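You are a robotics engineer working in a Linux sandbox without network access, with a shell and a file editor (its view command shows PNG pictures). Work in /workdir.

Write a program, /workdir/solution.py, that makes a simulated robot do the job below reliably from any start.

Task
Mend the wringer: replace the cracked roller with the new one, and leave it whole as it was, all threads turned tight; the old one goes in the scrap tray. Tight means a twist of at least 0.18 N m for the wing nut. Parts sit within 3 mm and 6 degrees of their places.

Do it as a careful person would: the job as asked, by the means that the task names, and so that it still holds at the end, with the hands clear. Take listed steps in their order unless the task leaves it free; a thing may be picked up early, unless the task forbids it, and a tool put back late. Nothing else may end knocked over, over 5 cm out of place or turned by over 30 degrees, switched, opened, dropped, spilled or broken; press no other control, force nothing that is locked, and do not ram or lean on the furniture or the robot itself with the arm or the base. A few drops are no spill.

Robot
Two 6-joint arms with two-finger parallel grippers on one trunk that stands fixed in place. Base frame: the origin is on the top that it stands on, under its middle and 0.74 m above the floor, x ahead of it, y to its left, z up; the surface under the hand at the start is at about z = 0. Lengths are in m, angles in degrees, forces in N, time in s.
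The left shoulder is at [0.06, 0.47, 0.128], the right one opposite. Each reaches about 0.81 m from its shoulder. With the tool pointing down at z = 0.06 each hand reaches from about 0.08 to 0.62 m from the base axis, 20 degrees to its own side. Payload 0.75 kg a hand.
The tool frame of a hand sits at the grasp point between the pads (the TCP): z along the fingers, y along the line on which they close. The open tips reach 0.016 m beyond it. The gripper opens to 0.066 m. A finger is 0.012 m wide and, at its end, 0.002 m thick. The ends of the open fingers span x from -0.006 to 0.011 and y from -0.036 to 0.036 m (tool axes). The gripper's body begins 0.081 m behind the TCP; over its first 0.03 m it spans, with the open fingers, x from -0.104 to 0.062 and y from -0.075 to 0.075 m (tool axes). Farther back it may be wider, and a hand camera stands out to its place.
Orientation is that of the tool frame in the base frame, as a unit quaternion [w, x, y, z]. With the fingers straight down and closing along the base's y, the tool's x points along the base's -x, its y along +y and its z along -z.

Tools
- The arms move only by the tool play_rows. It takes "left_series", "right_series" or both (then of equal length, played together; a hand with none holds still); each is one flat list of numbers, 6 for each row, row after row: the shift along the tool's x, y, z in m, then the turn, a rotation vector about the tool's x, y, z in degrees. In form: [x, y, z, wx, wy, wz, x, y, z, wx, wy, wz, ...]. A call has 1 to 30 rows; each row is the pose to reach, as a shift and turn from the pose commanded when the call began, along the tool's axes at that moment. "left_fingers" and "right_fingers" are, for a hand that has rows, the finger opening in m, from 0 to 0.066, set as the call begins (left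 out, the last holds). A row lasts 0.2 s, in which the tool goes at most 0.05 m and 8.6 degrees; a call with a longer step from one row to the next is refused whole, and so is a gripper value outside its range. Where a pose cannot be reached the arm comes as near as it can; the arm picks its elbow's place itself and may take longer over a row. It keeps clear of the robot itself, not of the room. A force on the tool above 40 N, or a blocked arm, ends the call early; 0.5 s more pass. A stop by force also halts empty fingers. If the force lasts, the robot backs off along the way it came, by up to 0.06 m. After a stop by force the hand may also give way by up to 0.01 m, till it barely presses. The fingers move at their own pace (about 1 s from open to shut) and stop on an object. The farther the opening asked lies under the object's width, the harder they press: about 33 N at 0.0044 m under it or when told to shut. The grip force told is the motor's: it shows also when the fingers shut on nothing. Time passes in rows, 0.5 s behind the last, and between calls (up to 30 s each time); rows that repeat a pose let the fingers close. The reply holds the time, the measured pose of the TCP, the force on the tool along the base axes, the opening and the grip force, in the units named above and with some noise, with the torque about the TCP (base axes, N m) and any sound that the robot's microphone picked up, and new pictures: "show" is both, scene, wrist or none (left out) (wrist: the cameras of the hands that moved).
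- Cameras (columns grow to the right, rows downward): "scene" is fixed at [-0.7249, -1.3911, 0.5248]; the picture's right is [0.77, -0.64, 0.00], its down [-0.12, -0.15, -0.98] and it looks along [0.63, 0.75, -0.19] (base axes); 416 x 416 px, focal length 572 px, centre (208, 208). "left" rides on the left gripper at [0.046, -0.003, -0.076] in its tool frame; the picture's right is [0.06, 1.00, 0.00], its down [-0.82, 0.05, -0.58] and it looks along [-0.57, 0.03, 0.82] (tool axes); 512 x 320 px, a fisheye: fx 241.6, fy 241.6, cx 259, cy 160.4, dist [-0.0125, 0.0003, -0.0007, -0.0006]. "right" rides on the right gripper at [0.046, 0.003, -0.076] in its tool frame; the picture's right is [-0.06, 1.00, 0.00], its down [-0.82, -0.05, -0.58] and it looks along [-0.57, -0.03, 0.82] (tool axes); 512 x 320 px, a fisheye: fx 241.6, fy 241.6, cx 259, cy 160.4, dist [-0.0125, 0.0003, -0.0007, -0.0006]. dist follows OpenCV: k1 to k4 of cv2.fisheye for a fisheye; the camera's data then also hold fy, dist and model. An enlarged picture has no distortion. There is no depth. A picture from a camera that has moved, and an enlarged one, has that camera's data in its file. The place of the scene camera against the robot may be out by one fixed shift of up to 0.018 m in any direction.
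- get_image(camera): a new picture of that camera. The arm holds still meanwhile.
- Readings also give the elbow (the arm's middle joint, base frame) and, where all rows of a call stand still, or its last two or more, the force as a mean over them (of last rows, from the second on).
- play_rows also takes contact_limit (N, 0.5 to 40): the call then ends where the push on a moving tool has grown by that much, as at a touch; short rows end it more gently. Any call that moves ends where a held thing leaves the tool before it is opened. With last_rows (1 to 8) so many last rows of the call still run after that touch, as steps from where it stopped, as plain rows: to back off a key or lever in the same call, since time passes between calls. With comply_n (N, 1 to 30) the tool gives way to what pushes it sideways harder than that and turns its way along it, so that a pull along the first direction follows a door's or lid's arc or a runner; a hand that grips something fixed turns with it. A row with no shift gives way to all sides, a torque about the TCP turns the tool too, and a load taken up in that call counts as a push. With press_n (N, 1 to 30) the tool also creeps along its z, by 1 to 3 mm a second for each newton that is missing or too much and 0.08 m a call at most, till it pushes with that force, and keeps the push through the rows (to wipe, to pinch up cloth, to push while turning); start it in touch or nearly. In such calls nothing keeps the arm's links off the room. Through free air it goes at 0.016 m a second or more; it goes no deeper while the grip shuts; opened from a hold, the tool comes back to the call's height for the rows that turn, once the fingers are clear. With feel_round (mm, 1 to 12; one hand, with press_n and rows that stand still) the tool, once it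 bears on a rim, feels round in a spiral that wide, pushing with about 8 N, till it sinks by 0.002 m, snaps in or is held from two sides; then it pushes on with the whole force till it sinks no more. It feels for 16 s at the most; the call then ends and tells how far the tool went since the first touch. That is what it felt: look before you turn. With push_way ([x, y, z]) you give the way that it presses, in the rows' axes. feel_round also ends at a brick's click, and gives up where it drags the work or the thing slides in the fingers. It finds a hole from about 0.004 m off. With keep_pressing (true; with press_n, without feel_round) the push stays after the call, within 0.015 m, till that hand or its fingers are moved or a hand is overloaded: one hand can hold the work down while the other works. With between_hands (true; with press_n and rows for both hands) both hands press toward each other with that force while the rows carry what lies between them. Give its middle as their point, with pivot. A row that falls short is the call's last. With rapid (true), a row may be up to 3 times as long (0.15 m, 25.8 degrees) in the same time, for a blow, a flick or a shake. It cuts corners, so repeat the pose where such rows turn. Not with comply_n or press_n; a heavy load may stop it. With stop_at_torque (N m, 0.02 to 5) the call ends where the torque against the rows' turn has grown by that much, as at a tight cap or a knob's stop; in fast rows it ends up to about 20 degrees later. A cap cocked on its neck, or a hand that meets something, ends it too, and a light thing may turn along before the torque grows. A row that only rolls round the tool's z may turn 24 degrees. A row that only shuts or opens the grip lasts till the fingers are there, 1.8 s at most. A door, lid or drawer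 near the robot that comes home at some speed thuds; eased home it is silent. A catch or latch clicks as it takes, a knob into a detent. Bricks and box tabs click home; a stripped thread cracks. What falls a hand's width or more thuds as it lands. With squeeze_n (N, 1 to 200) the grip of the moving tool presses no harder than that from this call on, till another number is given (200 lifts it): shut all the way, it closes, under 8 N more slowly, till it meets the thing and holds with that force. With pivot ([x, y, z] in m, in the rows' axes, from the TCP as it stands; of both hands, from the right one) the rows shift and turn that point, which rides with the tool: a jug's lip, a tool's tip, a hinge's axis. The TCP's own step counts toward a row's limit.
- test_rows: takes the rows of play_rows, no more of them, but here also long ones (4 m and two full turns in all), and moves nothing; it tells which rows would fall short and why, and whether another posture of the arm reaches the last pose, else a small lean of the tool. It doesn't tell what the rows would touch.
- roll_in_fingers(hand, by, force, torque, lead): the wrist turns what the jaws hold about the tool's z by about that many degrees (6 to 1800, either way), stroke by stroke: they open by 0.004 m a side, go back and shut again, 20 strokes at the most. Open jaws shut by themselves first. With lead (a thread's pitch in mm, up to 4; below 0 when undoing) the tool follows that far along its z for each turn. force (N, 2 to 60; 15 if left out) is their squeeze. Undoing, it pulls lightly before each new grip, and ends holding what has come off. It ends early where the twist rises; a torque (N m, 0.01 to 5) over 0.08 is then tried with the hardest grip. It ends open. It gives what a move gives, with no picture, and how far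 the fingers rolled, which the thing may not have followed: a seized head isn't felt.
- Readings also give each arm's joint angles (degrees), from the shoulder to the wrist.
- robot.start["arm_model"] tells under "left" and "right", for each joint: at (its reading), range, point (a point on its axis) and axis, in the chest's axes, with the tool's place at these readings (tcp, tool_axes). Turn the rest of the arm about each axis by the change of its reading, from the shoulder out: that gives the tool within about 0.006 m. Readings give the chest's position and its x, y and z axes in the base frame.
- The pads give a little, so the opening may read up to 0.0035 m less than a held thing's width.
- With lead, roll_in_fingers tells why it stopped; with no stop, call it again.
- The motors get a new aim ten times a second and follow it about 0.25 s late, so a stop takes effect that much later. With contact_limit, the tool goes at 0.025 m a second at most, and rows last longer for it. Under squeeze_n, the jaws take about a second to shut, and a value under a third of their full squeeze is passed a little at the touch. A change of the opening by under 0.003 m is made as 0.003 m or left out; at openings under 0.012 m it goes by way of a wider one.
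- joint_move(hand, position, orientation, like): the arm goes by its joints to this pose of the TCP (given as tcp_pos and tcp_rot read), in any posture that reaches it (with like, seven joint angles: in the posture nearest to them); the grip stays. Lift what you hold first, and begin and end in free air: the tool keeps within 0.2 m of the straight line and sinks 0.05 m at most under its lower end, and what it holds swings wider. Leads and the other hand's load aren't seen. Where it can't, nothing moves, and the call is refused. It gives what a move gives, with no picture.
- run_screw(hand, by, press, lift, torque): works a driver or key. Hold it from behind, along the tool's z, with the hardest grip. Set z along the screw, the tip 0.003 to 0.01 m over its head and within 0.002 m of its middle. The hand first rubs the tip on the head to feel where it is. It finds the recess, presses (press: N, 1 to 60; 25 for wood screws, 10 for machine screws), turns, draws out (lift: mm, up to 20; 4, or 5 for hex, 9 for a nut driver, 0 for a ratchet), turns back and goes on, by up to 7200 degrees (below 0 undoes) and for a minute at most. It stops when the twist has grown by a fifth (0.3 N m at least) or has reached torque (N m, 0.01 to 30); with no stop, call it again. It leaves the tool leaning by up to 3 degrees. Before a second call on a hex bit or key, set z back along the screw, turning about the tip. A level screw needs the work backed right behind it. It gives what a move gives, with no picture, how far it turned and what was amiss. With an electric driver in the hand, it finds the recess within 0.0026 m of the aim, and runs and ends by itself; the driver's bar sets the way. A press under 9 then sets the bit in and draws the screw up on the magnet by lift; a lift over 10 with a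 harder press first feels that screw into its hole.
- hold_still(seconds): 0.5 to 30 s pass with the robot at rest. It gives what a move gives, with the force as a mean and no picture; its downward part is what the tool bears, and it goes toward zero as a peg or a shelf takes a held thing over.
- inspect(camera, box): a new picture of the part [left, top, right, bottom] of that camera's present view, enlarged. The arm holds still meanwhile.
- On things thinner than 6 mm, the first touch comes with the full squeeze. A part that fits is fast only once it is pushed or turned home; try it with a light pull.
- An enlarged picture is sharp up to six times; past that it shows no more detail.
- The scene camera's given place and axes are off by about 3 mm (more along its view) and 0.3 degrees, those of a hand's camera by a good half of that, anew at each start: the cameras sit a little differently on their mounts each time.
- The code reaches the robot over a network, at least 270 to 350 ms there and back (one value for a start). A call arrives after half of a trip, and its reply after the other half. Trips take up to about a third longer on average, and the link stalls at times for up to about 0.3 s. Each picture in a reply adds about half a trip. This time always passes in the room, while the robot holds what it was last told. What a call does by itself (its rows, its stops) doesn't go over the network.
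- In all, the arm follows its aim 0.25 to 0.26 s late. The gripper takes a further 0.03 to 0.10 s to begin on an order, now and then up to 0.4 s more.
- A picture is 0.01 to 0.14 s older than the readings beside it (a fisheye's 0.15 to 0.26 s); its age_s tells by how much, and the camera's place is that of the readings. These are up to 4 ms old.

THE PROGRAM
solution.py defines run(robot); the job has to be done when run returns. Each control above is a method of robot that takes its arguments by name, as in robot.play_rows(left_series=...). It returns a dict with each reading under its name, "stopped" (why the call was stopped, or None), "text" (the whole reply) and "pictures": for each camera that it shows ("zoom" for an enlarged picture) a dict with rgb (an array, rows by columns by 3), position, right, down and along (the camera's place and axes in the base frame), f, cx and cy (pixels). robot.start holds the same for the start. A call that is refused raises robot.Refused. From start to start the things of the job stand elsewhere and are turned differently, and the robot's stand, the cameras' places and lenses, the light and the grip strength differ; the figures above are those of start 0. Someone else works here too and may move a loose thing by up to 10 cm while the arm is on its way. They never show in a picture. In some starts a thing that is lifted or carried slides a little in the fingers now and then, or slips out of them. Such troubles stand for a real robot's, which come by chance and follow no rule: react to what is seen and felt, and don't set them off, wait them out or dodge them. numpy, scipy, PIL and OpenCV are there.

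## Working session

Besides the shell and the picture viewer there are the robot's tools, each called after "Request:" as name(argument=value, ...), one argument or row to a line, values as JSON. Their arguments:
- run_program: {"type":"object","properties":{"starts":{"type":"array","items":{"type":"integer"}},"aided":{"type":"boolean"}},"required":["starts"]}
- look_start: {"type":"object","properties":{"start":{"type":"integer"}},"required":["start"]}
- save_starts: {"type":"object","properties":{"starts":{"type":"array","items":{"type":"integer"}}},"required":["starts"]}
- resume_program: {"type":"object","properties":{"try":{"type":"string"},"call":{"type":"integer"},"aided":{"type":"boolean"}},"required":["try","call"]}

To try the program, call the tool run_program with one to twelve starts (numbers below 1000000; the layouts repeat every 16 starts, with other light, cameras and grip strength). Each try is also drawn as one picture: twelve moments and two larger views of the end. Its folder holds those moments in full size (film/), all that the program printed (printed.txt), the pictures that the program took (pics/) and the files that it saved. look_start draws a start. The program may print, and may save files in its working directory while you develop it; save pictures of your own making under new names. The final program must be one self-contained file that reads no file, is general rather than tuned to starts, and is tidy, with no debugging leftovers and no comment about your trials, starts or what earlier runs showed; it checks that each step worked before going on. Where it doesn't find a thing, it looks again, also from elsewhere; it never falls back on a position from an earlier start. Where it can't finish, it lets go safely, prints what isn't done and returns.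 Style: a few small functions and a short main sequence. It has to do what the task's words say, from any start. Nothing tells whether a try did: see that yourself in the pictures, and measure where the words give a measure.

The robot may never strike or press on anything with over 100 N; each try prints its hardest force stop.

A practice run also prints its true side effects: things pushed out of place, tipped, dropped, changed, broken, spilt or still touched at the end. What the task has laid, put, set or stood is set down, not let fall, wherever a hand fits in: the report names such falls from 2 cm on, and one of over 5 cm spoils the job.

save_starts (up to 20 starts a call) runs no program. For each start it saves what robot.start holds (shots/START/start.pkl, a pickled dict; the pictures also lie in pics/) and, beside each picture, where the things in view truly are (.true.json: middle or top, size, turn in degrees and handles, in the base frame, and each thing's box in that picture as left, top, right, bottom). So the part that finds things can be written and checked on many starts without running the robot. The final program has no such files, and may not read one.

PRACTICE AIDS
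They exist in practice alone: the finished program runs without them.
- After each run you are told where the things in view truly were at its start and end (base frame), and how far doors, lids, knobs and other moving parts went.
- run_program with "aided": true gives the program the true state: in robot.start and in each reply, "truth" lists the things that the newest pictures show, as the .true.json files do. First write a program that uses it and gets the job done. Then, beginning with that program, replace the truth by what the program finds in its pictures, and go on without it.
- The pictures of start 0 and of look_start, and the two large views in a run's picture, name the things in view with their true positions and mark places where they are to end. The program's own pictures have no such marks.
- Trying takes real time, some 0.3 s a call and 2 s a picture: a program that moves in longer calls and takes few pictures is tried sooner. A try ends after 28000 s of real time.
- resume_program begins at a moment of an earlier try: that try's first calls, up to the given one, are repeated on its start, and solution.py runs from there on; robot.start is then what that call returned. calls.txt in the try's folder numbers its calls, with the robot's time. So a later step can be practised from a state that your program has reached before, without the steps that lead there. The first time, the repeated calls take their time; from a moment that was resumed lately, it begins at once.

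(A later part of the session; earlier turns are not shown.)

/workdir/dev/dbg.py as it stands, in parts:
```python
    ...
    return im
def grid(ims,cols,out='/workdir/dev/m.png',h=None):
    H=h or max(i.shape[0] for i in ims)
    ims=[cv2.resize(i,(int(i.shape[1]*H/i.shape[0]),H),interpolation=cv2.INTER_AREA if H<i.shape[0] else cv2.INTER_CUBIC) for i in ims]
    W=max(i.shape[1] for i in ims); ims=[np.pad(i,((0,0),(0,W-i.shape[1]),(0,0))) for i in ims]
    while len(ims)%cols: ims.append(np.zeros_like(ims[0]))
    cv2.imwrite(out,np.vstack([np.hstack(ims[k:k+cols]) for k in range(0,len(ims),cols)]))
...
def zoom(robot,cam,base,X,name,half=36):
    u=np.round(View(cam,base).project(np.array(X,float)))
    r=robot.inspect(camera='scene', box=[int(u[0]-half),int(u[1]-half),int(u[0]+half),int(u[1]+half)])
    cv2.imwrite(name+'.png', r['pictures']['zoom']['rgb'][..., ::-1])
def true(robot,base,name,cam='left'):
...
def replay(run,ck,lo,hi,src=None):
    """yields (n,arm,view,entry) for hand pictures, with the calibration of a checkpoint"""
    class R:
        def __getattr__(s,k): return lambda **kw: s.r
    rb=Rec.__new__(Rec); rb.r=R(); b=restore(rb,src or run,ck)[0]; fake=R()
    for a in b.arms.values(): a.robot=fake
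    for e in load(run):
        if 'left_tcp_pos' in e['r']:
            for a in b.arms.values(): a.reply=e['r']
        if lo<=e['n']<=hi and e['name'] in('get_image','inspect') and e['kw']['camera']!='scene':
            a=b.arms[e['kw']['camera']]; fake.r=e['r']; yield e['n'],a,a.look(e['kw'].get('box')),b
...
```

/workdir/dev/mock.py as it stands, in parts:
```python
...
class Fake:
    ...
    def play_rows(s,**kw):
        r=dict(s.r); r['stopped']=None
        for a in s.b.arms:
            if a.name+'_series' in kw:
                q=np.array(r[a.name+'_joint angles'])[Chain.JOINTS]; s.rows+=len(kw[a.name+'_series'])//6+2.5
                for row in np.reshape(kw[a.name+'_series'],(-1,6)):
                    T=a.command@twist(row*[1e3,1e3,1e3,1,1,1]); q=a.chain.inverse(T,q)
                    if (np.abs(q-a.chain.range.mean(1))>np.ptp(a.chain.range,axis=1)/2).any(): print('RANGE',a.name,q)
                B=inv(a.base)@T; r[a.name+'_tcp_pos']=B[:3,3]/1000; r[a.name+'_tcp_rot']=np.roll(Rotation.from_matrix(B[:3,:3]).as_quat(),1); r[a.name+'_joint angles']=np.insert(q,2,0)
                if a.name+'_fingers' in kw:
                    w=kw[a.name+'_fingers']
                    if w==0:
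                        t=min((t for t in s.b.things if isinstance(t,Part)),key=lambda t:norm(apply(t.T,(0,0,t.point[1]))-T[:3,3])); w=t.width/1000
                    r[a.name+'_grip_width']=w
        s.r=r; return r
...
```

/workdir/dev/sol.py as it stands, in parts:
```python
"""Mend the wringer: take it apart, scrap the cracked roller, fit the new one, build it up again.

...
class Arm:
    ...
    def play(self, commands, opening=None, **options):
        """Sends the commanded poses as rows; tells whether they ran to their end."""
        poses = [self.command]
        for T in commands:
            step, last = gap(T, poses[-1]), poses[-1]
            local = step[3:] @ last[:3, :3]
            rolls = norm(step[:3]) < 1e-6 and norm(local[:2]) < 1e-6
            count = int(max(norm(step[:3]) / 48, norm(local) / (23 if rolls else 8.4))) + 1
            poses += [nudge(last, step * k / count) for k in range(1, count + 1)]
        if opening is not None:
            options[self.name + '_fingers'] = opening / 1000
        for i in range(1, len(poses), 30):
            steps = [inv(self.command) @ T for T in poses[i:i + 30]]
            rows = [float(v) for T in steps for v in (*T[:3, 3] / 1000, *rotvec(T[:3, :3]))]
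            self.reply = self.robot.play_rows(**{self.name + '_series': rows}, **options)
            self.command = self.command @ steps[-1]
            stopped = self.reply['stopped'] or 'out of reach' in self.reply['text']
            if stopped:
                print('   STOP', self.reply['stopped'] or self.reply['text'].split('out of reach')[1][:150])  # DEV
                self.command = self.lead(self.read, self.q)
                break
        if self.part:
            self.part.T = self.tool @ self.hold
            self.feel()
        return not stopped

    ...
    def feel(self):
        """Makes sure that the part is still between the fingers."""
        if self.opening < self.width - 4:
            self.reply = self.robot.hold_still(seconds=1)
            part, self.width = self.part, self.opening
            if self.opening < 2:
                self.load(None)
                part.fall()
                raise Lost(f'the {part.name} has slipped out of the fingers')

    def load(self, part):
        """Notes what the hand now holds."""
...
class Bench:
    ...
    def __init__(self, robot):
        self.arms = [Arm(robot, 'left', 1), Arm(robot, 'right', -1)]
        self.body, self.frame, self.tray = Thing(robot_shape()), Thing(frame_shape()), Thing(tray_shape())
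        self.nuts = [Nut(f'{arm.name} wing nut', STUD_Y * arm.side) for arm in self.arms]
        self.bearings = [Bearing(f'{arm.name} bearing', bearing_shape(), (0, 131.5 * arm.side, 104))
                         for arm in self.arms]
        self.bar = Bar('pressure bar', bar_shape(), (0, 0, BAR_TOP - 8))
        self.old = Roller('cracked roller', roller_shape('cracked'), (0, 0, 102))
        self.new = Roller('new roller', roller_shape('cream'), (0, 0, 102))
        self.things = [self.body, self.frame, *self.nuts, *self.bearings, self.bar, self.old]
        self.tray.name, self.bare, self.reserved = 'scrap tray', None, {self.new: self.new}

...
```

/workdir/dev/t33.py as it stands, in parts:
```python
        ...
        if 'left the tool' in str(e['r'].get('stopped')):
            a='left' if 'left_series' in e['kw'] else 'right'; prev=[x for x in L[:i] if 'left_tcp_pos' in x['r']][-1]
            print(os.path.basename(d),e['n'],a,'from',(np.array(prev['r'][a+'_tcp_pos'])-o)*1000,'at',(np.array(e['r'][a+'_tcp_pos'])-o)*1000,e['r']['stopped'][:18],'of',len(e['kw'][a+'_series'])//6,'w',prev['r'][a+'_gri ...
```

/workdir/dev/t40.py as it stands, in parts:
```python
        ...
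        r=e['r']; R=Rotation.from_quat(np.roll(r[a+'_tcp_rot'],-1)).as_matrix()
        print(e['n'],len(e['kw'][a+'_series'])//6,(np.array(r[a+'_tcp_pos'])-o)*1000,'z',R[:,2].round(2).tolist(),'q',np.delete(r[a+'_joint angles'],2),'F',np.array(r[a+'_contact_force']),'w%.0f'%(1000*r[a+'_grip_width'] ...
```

View /workdir/runs/040_start305/film.png

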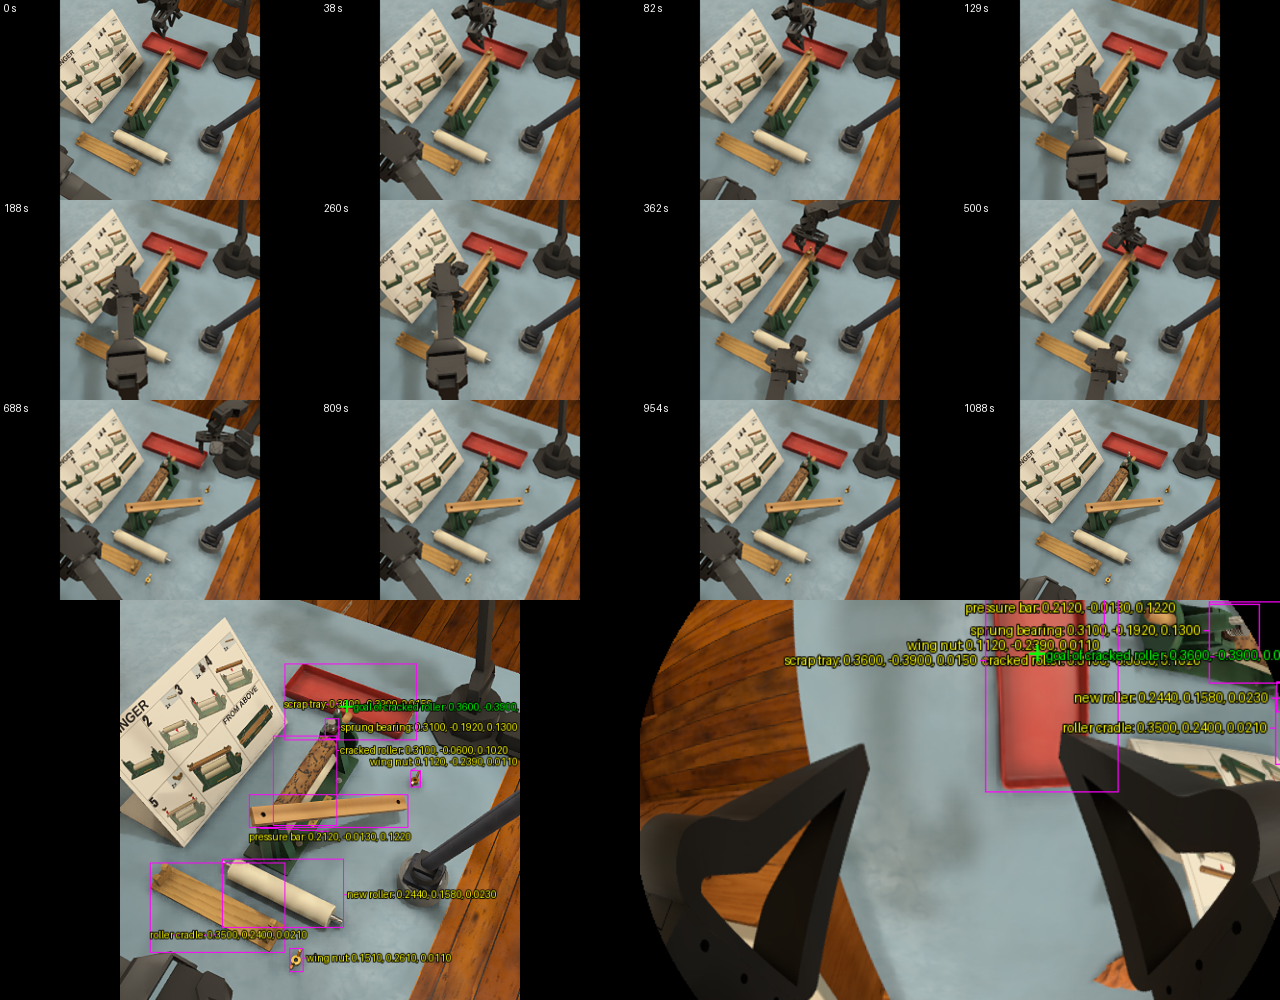

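```bash
cd /workdir && sed -n '/^## 3/,/!! at/p' runs/040_start305/detail.txt | sed 's/  */ /g' | cut -c1-150; python3 - <<'E'
import sys; sys.path.insert(0,'/workdir/dev')
from dbg import *
ims=[]
for run,lo,hi in (('040_start305',262,276),('040_start3019',420,450)):
    for e in load(run):
        if lo<=e['n']<=hi:
            r=e['r']; a='right' if '3019' in run or 1 else 'left'
            if e['name'] in('play_rows','hold_still') and (e['n']<427 and e['n']>269): 
                a='left' if 'left_series' in e['kw'] else 'right'
                print(e['n'],e['name'],a,r[a+'_tcp_pos'],r[a+'_grip_width'],r[a+'_contact_force'],(r['stopped'] or '')[:60],'thud' in r['text'])
            for t in r.get('truth',[]):
                if t['name'] in(('pressure bar',) if '305' in run else ('cracked roller','scrap tray')): print('   ',e['n'],t['name'],t['centre'],t['yaw'],t.get('tilt'))
            for c,p in r['pictures'].items():
                im=p['rgb'][...,::-1].copy(); cv2.putText(im,f"{run} {e['n']}",(4,16),0,.5,(0,255,255),1); ims.append(im)
print(len(ims)); grid(ims[:9],3,h=300)
E
```

```text
## 3 taking out the pressure bar
 plan pressure bar right False 10 26 tilt 0 [ 0. 2. 12.] [-17. 17.]
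 travel left 14 [[-158.0, 323.0, 60.0], [-50.0, 440.0, 300.0]]
 travel right 14 [[-195.0, -178.0, 165.0], [0.0, 2.0, 222.0]]
 cal right 1 [-0.43 -0.68 -1.31 0.12 0.06 0.07] 0.87 260
 shut pressure bar [-0.54 -0.38 -0.57 0.1 0.1 0.17] 33.2 [2.8 4. 0.5]
 cal right 2 [0. 0. 0. 0. 0. 0.] 0.00 0
 fit pressure bar [-0.12 -0.5 -1.33 -6.01 -0.03 -0.11] 1.00 279
 travel right 14 [[-2.0, 2.0, 240.0], [-120.0, -39.0, 210.0]]
 STOP stopped in row 20 (right hand): the held thing left the tool; the commanded pose is now the measured one
the pressure bar has slipped out of the fingers
!! at call 273
    262 pressure bar [0.31, -0.06, 0.165] -90.0 0
    263 pressure bar [0.31, -0.06, 0.165] -90.0 0
    264 pressure bar [0.31, -0.06, 0.165] -90.0 0
    265 pressure bar [0.31, -0.06, 0.165] -90.0 0
    266 pressure bar [0.31, -0.06, 0.165] -90.0 0
    267 pressure bar [0.31, -0.06, 0.165] -90.0 0
    268 pressure bar [0.31, -0.06, 0.165] -90.0 0
    269 pressure bar [0.309, -0.061, 0.186] -90.0 1
270 play_rows right [0.307, -0.0574, 0.2165] 0.0332 [-0.9, 1.6, -4.3]  False
    270 pressure bar [0.309, -0.059, 0.204] -90.0 6
    271 pressure bar [0.309, -0.059, 0.204] -90.0 6
272 play_rows right [0.1848, -0.098, 0.1053] 0.0 [-0.8, -0.6, -2.4] stopped in row 20 (right hand): the held thing left the tool False
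    272 pressure bar [0.212, -0.013, 0.122] -130.0 30
273 hold_still right [0.1851, -0.0979, 0.1067] 0.0 [-0.2, 0.6, -3.4]  False
    273 pressure bar [0.212, -0.013, 0.122] -130.0 30
274 play_rows right [0.1848, -0.1015, 0.2043] 0.066 [-1.8, -3.6, -2.3]  False
    274 pressure bar [0.212, -0.013, 0.122] -130.0 30
    275 pressure bar [0.212, -0.013, 0.122] -130.0 30
276 play_rows right [0.1862, -0.0985, 0.2018] 0.066 [-0.6, 0.0, -0.7]  False
    276 pressure bar [0.212, -0.013, 0.122] -130.0 30
    420 cracked roller [0.309, -0.112, 0.133] -90.0 2
    420 scrap tray [0.36, -0.44, 0.015] -90.0 0
421 play_rows right [0.3602, -0.4384, 0.1501] 0.0454 [-2.3, 0.1, 1.8]  False
    421 cracked roller [0.42, -0.439, 0.103] -179.0 28
    421 scrap tray [0.464, -0.484, 0.015] -103.0 0
422 play_rows right [0.3609, -0.4385, 0.1093] 0.0456 [-2.0, 0.7, 2.3]  False
    422 cracked roller [0.427, -0.439, 0.078] -179.0 13
    422 scrap tray [0.486, -0.484, 0.015] -104.0 0
423 play_rows right [0.361, -0.4391, 0.0693] 0.0542 [-0.5, 0.3, 1.8]  False
    423 cracked roller [0.419, -0.439, 0.053] -179.0 0
    423 scrap tray [0.487, -0.484, 0.015] -104.0 0
424 play_rows right [0.3609, -0.4393, 0.0685] 0.0453 [0.8, -0.3, 5.4]  False
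    424 cracked roller [0.419, -0.439, 0.053] -179.0 0
    424 scrap tray [0.487, -0.484, 0.015] -104.0 0
    425 cracked roller [0.419, -0.439, 0.053] -179.0 0
    425 scrap tray [0.487, -0.484, 0.015] -104.0 0
426 play_rows right [0.3609, -0.4391, 0.0685] 0.0453 [-1.7, -0.4, -2.6]  False
    426 cracked roller [0.419, -0.439, 0.053] -179.0 0
    426 scrap tray [0.487, -0.484, 0.015] -104.0 0
    427 cracked roller [0.419, -0.439, 0.053] -179.0 0
    427 scrap tray [0.487, -0.484, 0.015] -104.0 0
    428 cracked roller [0.418, -0.442, 0.056] 179.0 2
    428 scrap tray [0.488, -0.484, 0.015] -104.0 0
    429 cracked roller [0.42, -0.441, 0.053] 180.0 0
    429 scrap tray [0.489, -0.484, 0.015] -104.0 0
    430 cracked roller [0.42, -0.441, 0.053] 180.0 0
    430 scrap tray [0.489, -0.484, 0.015] -104.0 0
    431 cracked roller [0.416, -0.441, 0.06] 180.0 3
    431 scrap tray [0.489, -0.484, 0.015] -104.0 0
    432 cracked roller [0.416, -0.441, 0.06] 180.0 4
    432 scrap tray [0.489, -0.484, 0.015] -104.0 0
    433 cracked roller [0.544, -0.499, 0.059] 166.0 3
    433 scrap tray [0.61, -0.561, 0.015] -111.0 0
    434 cracked roller [0.545, -0.499, 0.059] 166.0 3
    434 scrap tray [0.611, -0.561, 0.015] -111.0 0
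    435 cracked roller [0.549, -0.501, 0.056] 166.0 2
    435 scrap tray [0.614, -0.562, 0.015] -111.0 0
    436 cracked roller [0.552, -0.5, 0.053] 166.0 0
    436 scrap tray [0.616, -0.562, 0.015] -111.0 0
    437 cracked roller [0.552, -0.5, 0.053] 166.0 0
    437 scrap tray [0.616, -0.562, 0.015] -111.0 0
    438 cracked roller [0.554, -0.5, 0.053] 166.0 0
    438 scrap tray [0.618, -0.562, 0.015] -111.0 0
    439 cracked roller [0.548, -0.499, 0.06] 166.0 4
    439 scrap tray [0.618, -0.561, 0.015] -111.0 0
    440 cracked roller [0.235, -0.591, 0.051] 0.0 13
    440 scrap tray [0.142, -0.616, 0.015] 132.0 0
    441 cracked roller [0.235, -0.591, 0.051] 0.0 13
    441 scrap tray [0.142, -0.616, 0.015] 132.0 0
    442 cracked roller [0.235, -0.591, 0.051] 0.0 13
    442 scrap tray [0.142, -0.616, 0.015] 132.0 0
    443 cracked roller [0.237, -0.59, 0.052] 0.0 6
    443 scrap tray [0.141, -0.616, 0.015] 132.0 0
    444 cracked roller [0.23, -0.584, 0.053] 0.0 0
    444 scrap tray [0.138, -0.614, 0.015] 132.0 0
    445 cracked roller [0.228, -0.585, 0.053] -1.0 1
    445 scrap tray [0.138, -0.614, 0.015] 132.0 0
    446 cracked roller [0.23, -0.585, 0.056] -1.0 6
    446 scrap tray [0.138, -0.614, 0.015] 132.0 0
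    447 cracked roller [0.234, -0.586, 0.059] 0.0 14
    447 scrap tray [0.138, -0.614, 0.015] 132.0 0
    448 cracked roller [0.238, -0.586, 0.061] 0.0 20
    448 scrap tray [0.138, -0.614, 0.015] 132.0 0
    449 cracked roller [0.231, -0.586, 0.08] 0.0 22
    449 scrap tray [0.138, -0.614, 0.015] 133.0 0
    450 cracked roller [0.231, -0.586, 0.08] 0.0 22
    450 scrap tray [0.138, -0.614, 0.015] 133.0 0
10
```

View /workdir/dev/m.png

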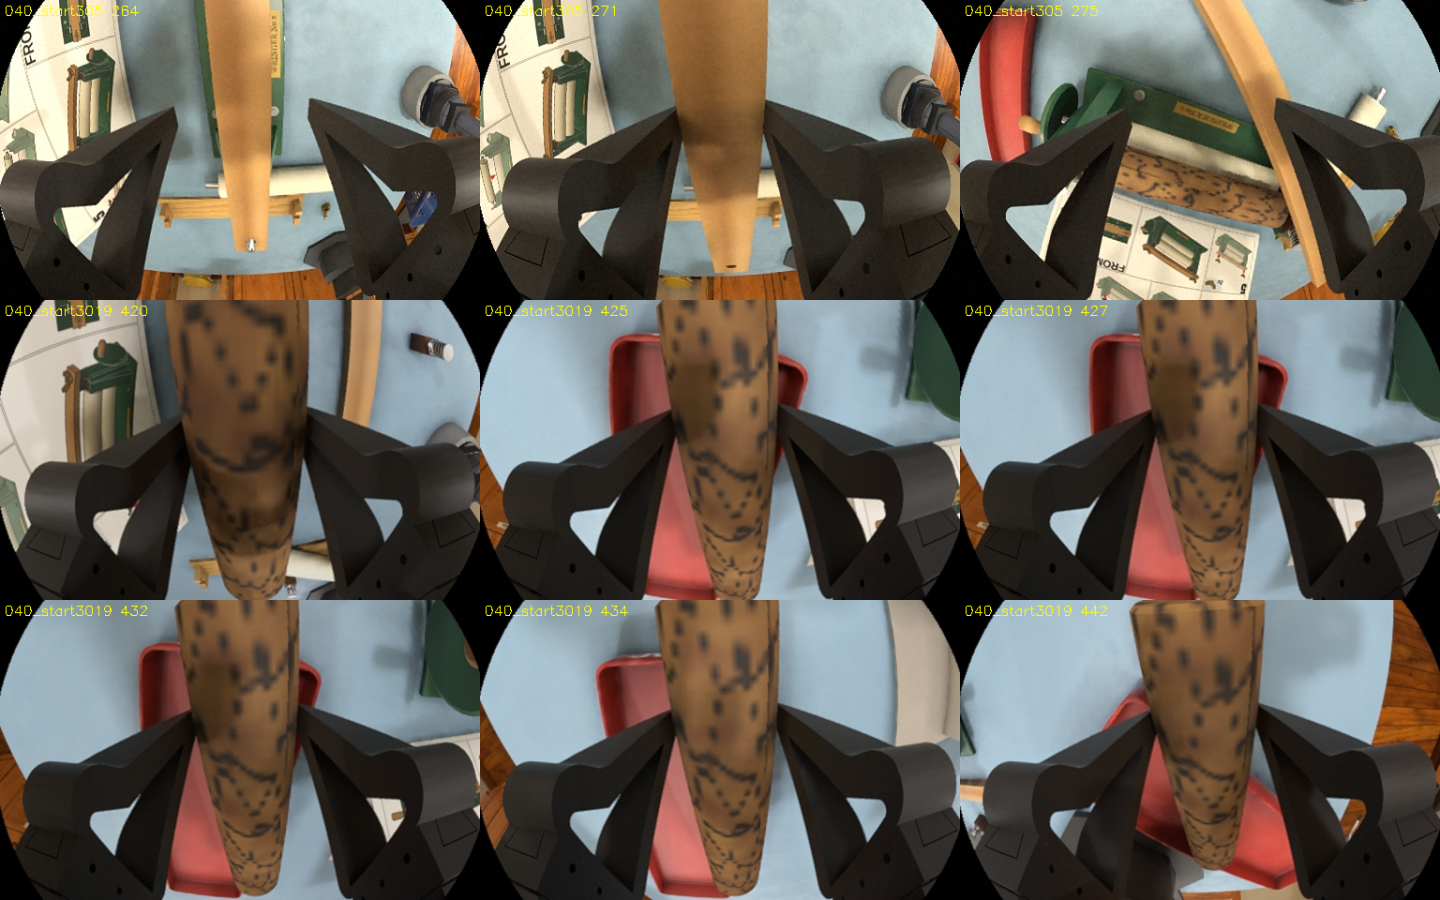

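```bash
cd /workdir; ls; ls dev dev/src dev/old; wc -l dev/src/*.py solution.py; cmp solution.py dev/old/final37.py && echo same
```

```text
dev
pics
runs
shots
solution.py
start0
dev:
__pycache__
build.py
cases
dbg.py
drops.py
e1.py
e10.py
e11.py
e12.py
e13.py
e14.py
e15.py
e16.py
e17.py
e18.py
e19.py
e2.py
e20.py
e21.py
e22.py
e23.py
e3.py
e4.py
e5.py
e6.py
e7.py
e8.py
e9.py
ed.py
ev.sh
exp.py
exp17.py
exp18.py
final.py
hand.py
kin.py
lay.py
m.png
m_left.png
m_right.png
m_scene.png
meas.py
mock.py
model.py
mont.py
mv.py
nutfit.py
old
rec.py
refine.py
show.py
sol.py
src
stub_drop.py
stub_text.py
t1.py
t10.py
t11.py
t12.py
t13.py
t14.py
t15.py
t16.py
t17.py
t18.py
t19.py
t2.py
t20.py
t21.py
t22.py
t23.py
t24.py
t25.py
t26.py
t3.py
t30.py
t31.py
t32.py
t33.py
t34.py
t35.py
t36.py
t37.py
t38.py
t39.py
t4.py
t40.py
t41.py
t42.py
t43.py
t44.py
t45.py
t46.py
t47.py
t48.py
t49.py
t5.py
t50.py
t51.py
t52.py
t53.py
t54.py
t6.py
t7.py
t8.py
t9.py
tr.py
truth.py
upto.py
vis.py

dev/old:
final31.py
final32.py
final33.py
final37.py
sol19.py
sol20.py
sol21.py
sol21b.py
sol23.py
sol24.py
sol25.py
sol26.py
sol27.py
sol28.py
sol28pre.py
sol29.py
sol30.py
sol31.py
sol32.py
sol33.py
src33
src37

dev/src:
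a_geometry.py
b_shapes.py
c_vision.py
d_arm.py
e_bench.py
f_moves.py
g_job.py
   104 dev/src/a_geometry.py
   180 dev/src/b_shapes.py
   246 dev/src/c_vision.py
   294 dev/src/d_arm.py
   205 dev/src/e_bench.py
   360 dev/src/f_moves.py
   284 dev/src/g_job.py
  1642 solution.py
  3315 total
same
```

```bash
cd /workdir; cat dev/src/g_job.py
```

```text
# ---------------------------------------------------------------- wing nuts

UNDO, DO_UP = 1, -1
FINAL_TWIST = .6  # N m as read, the wrist's friction included


def nut_grip(arm, nut, way):
    """The grip on the hub that leaves the longest stroke that way."""
    middle = arm.bearing(down(nut.T[:3, 3])) - 75 * way
    yaw = middle + wrap(heading(nut.T) + 90 - middle, 180)
    return upright((*nut.T[:2, 3], max(BAR_TOP + 2.3, nut.T[2, 3]) + nut.point[1]), yaw) @ down((nut.point[0], 0, 0))


def take_nut(bench, arm, nut, way):
    """Grips the nut on its stud."""
    height = nut.T[2, 3]
    bench.refit(arm, bench.look(arm), nut, [1.5, 1.5, .3, .3, .3, 20], SPINS)
    nut.T = upright((*nut.T[:2, 3], height), heading(nut.T))
    T = nut_grip(arm, nut, way)
    arm.move(T, step=8)
    arm.settle(T, .8, 2)
    error = gap(arm.tool, T)[:3]  # DEV
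    arm.grip(0)
    print('  take', nut.name, '%.1f' % height, round(heading(nut.T)), error, arm.opening)  # DEV
    nut.T = upright((*nut.seat[:2, 3], height), heading(nut.T))
    return abs(arm.opening - nut.width) < 3.5


def stroke(arm, nut, way):
    """Turns the gripped nut by up to half a turn; tells whether it went all the way without coming tight."""
    start, before, T = arm.command, arm.wrist(arm.tool), nut.T
    angle = min(180, 165 - way * (before - arm.bearing(arm.tool)))
    count = 12 if way == DO_UP else 8 if T[2, 3] > BAR_TOP + .2 else 30  # a tight nut is broken loose slowly
    rows = [start @ twist([0, 0, 0, 0, 0, -way * a]) for a in np.linspace(0, angle, count + 1)[1:]]
    done = arm.play(rows) if way == UNDO else arm.play(rows, stop_at_torque=.25)
    turned = arm.wrist(arm.tool) - before
    nut.T = T @ twist([0, 0, max(turned / 360 * PITCH, BAR_TOP - T[2, 3]), 0, 0, turned])
    print('   stroke %.0f' % turned, arm.value('wrist_torque'), arm.value('contact_force'))  # DEV
    return done


def comes_off(arm):
    """Pulls lightly on the gripped nut; one that is on its thread holds the hand back."""
    start, height = arm.command, arm.tool[2, 3]
    for pull, rise in ((8, .8), (14, 5)):
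        if not arm.play([raised(start, pull)] * 2):
            return False
        print('   pull', pull, '%.1f' % (arm.tool[2, 3] - height), arm.value('contact_force'))  # DEV
        if arm.tool[2, 3] - height < rise or arm.push < -8:
            arm.play([start])
            return False
    return True


def wind_back(arm, nut, way):
    """Opens the fingers and turns the hand back over the nut for the next stroke."""
    arm.grip(60)
    start, angle = raised(arm.command, 10), arm.wrist(nut_grip(arm, nut, way)) - arm.wrist(arm.tool)
    arm.play([start @ twist([0, 0, 0, 0, 0, -a]) for a in (0, angle / 2, angle)])


def unscrew(bench, nut):
    arm = bench.arms[bench.nuts.index(nut)]
    travel(bench, arm, raised(nut_grip(arm, nut, UNDO), 30), opening=60)
    for _ in range(30):
        if take_nut(bench, arm, nut, UNDO):
            stroke(arm, nut, UNDO)
            hold = inv(arm.tool) @ nut.T
            if nut.T[2, 3] > THREAD_START - 1.5 and comes_off(arm):
                nut.T = arm.tool @ hold
                arm.load(nut)
                return put_aside(bench, nut)
        wind_back(arm, nut, UNDO)
    raise Trouble(f'the {nut.name} does not come off')


def start_thread(bench, arm):
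    """Gives the nut that rests on its stud a first half turn, and makes sure that the thread has taken it."""
    nut = arm.part
    arm.play([raised(arm.lead(arm.read, arm.q), -2)])
    stroke(arm, nut, DO_UP)
    if comes_off(arm):
        raise Trouble(f'the thread did not take the {nut.name}')
    arm.load(None)
    nut.T = upright((*nut.seat[:2, 3], THREAD_START - PITCH / 2), heading(nut.T))


def on_stud(bench, nut):
    place = (*nut.seat[:2, 3], THREAD_START)
    return [upright(place, bench.arms[bench.nuts.index(nut)].bearing(down(place)) + 15)]


def screw_on(bench, nut):
    arm = bench.arms[bench.nuts.index(nut)]
    bring(bench, nut, on_stud, start_thread)
    stops = 0
    for _ in range(30):
        wind_back(arm, nut, DO_UP)
        if take_nut(bench, arm, nut, DO_UP):
            stops = 0 if stroke(arm, nut, DO_UP) else stops + 1
            if stops == 2 and nut.T[2, 3] < BAR_TOP + 2:
                nut.T[2, 3] = BAR_TOP
                return back_off(arm, 60)
    raise Trouble(f'the {nut.name} does not come down on the bar')


def tighten(bench, nut):
    """Turns the nut on by small steps till it bears the final twist."""
    arm = bench.arms[bench.nuts.index(nut)]
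    travel(bench, arm, raised(nut_grip(arm, nut, DO_UP), 30), opening=60)
    for _ in range(8):
        if take_nut(bench, arm, nut, DO_UP):
            start = arm.command
            for angle in range(16, 120, 2):
                if not arm.play([start @ twist([0, 0, 0, 0, 0, angle])] * 2):
                    break
                print('   twist', angle, arm.value('wrist_torque'), arm.value('contact_force'))  # DEV
                if arm.value('wrist_torque')[2] > FINAL_TWIST:
                    arm.relax()
                    return back_off(arm, 60)
        wind_back(arm, nut, DO_UP)
    raise Trouble(f'the {nut.name} does not come tight')


# ---------------------------------------------------------------- the job

def find_wringer(bench, arm):
    """Looks for the wringer, and makes its frame the arm's world."""
    solids = [Solid(s.colour, apply(t.T, s.points)) for t in (bench.frame, bench.bar, bench.old) for s in t.solids]
    whole = Thing(solids, yaws=range(-60, 61, 4))
    for number in range(len(OVERVIEWS)):
        arm.move(overview(arm, number), opening=OPEN)
        view = arm.look()
        fits = [Fit(view, [whole.at(T)], [], pose(view.tool[:3, 3]), [15, 15, 8, 4, 4, 6], 24)
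                for T, _ in Evidence([view], [bench.body], (350, 0, 0), (330, 600)).best(whole, 5)]
        for fit in sorted(fits, key=lambda fit: -fit.share):
            print('wringer', arm.name, fit.T[:3, 3], ['%.2f %d' % (f.share, f.count) for f in fits])  # DEV
            if fit.share > .6 and fit.count > 300:
                arm.rebase(inv(upright((*fit.T[:2, 3], 0), heading(fit.T))))
                effects = arm.effects(arm.read, arm.q, camera=True)
                return arm.learn(effects, gap(inv(fit.T) @ view.tool, arm.tool), np.eye(6))
    raise Trouble(f'the {arm.name} camera does not find the wringer')


def calibrate(bench, arm):
    """Calibrates the arm by several views of the wringer and of its own fingers."""
    y, known, views, seen = STUD_Y * arm.side, [bench.frame, bench.bar, bench.old], [], 0
    for T in (arm.tool, down((-40, y, 270)), *(down((0, y, 235), yaw) for yaw in (-90 * arm.side, 180, 0))):
        arm.move(T)
        views.append(arm.look())
        seen += arm.calibrate(views[-1], known, bench.nuts + bench.bearings)
        arm.adopt_base()
    if seen < 3:
        raise Trouble(f'the {arm.name} camera does not make out the wringer')
    arm.calibrate_mount(views)


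def get_ready(bench):
    """Calibrates the arms on the wringer and finds the loose things."""
    for arm in bench.arms:
        arm.move(overview(arm, 2), opening=OPEN)
    for arm in bench.arms:
        find_wringer(bench, arm)
        calibrate(bench, arm)
        arm.move(overview(arm, 2))
    bench.body.T = bench.arms[0].base
    views = survey(bench)
    for thing in (Thing(leaflet_shape(), yaws=range(-40, 41, 3)), bench.tray, Thing(cradle_shape()), bench.new):
        if bench.search(thing, views) or bench.search(thing, views + survey(bench)):
            bench.things.append(thing)
    if bench.tray not in bench.things or bench.new not in bench.things:
        raise Trouble('the scrap tray or the new roller is nowhere to be seen')
    bench.bare = Evidence(views, bench.things, (0, 0, 0), (420, 700))
    bench.bare.level(0, 'table')  # DEV
    bench.bare.maps = []  # DEV
    bench.reserved[bench.bar] = bench.bar.at(parking(bench, bench.bar)[0])


def put_aside(bench, part):
    """Parks the part. One that has fallen where no hand gets at it may lie there till there is more room."""
    try:
        bring(bench, part, parking)
    except Trouble:
        if bench.holder(part) or on_wringer(part.T):
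            raise


def in_seat(bench, part):
    return part.alike(part.seat)


def centre(bench, arm):
    """Slides the roller to the middle of its end play, as the other hand sees it, and lets go of it."""
    arm.relax()
    for _ in range(8):
        print('   before', arm.part.T[:3, 3], DEV.robot and DEV.robot.n)  # DEV
        watch(bench, arm)
        print('   centre', arm.part.T[:3, 3], arm.value('contact_force'))  # DEV
        if abs(arm.part.T[1, 3]) < .7:
            break
        arm.play([pose((0, -np.clip(arm.part.T[1, 3], -1.5, 1.5), 0)) @ arm.command])
    release(bench, arm)


def put_in(bench, part):
    bring(bench, part, in_seat, centre if part is bench.new else release)


def in_tray(bench, roller):
    """Looks where the tray now is, and gives the roller's poses in it."""
    arm, tray = bench.holder(roller), bench.tray
    if arm:
        bench.search(tray, [bench.look(arm)], [tray.T])
    else:
        find_again(bench, tray)
    return roller.alike(tray.T @ pose([0, 0, 27]))


def scrap(bench, roller):
    for _ in range(4):
        bring(bench, roller, in_tray)
        if roller.lies_at(in_tray(bench, roller)):
            return
    raise Trouble(f'the {roller.name} is not in the tray')


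def inspect_work(bench):
    """Makes sure that the parts which show are still in their places."""
    for arm, nut in zip(bench.arms, bench.nuts):
        views = glance(bench, nut.T)
        for part in (bench.bar, nut):
            guesses = SPINS if part.small else SPINS[:1]
            seen = any(bench.refit(arm, view, part, [2, 2, 1, .3, .3, 20 * part.small + .5], guesses) for view in views)
            print('   final', part.name, seen, gap(part.T, part.seat))  # DEV
            if not seen or norm(gap(part.T, part.seat)[:3]) > 5:
                raise Trouble(f'the {part.name} does not seem to be in its place')


def steps(bench):
    return [('finding the things', get_ready),
            *((f'taking off the {nut.name}', unscrew, nut) for nut in bench.nuts),
            *((f'taking out the {part.name}', put_aside, part) for part in (bench.bar, *bench.bearings)),
            ('scrapping the cracked roller', scrap, bench.old),
            *((f'putting in the {part.name}', put_in, part) for part in (bench.new, *bench.bearings, bench.bar)),
            *((f'screwing on the {nut.name}', screw_on, nut) for nut in bench.nuts),
            *((f'tightening the {nut.name}', tighten, nut) for nut in bench.nuts),
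            ('checking the work', inspect_work)]


def let_go(bench, arm):
    """Puts down what the hand holds: on bare table if it can, or else on whatever lies under it."""
    part = arm.part
    try:
        set_down(bench, arm, parking(bench, part))
    except Trouble:
        lower(arm, raised(arm.tool, -part.T[2, 3]), part.T[2, 3])
    release(bench, arm)


def withdraw(bench, arm):
    """Frees the hand and takes it away."""
    if arm.part:
        with suppress(Exception):
            let_go(bench, arm)
    if arm.opening < 40 and not arm.part:
        with suppress(Exception):
            back_off(arm, 60)
    with suppress(Exception):
        retire(bench, arm)


def run(robot):
    bench = Bench(robot)
    todo = steps(bench)
    try:
        while todo:
            name, action, *arguments = todo[0]
            action(bench, *arguments)
            print('done:', name)
            del todo[0]
    except Exception as trouble:
        print(f'{trouble}; not done:', ', '.join(name for name, *_ in todo))
    for arm in sorted(bench.arms, key=lambda arm: arm.part is not None):
        withdraw(bench, arm)
```

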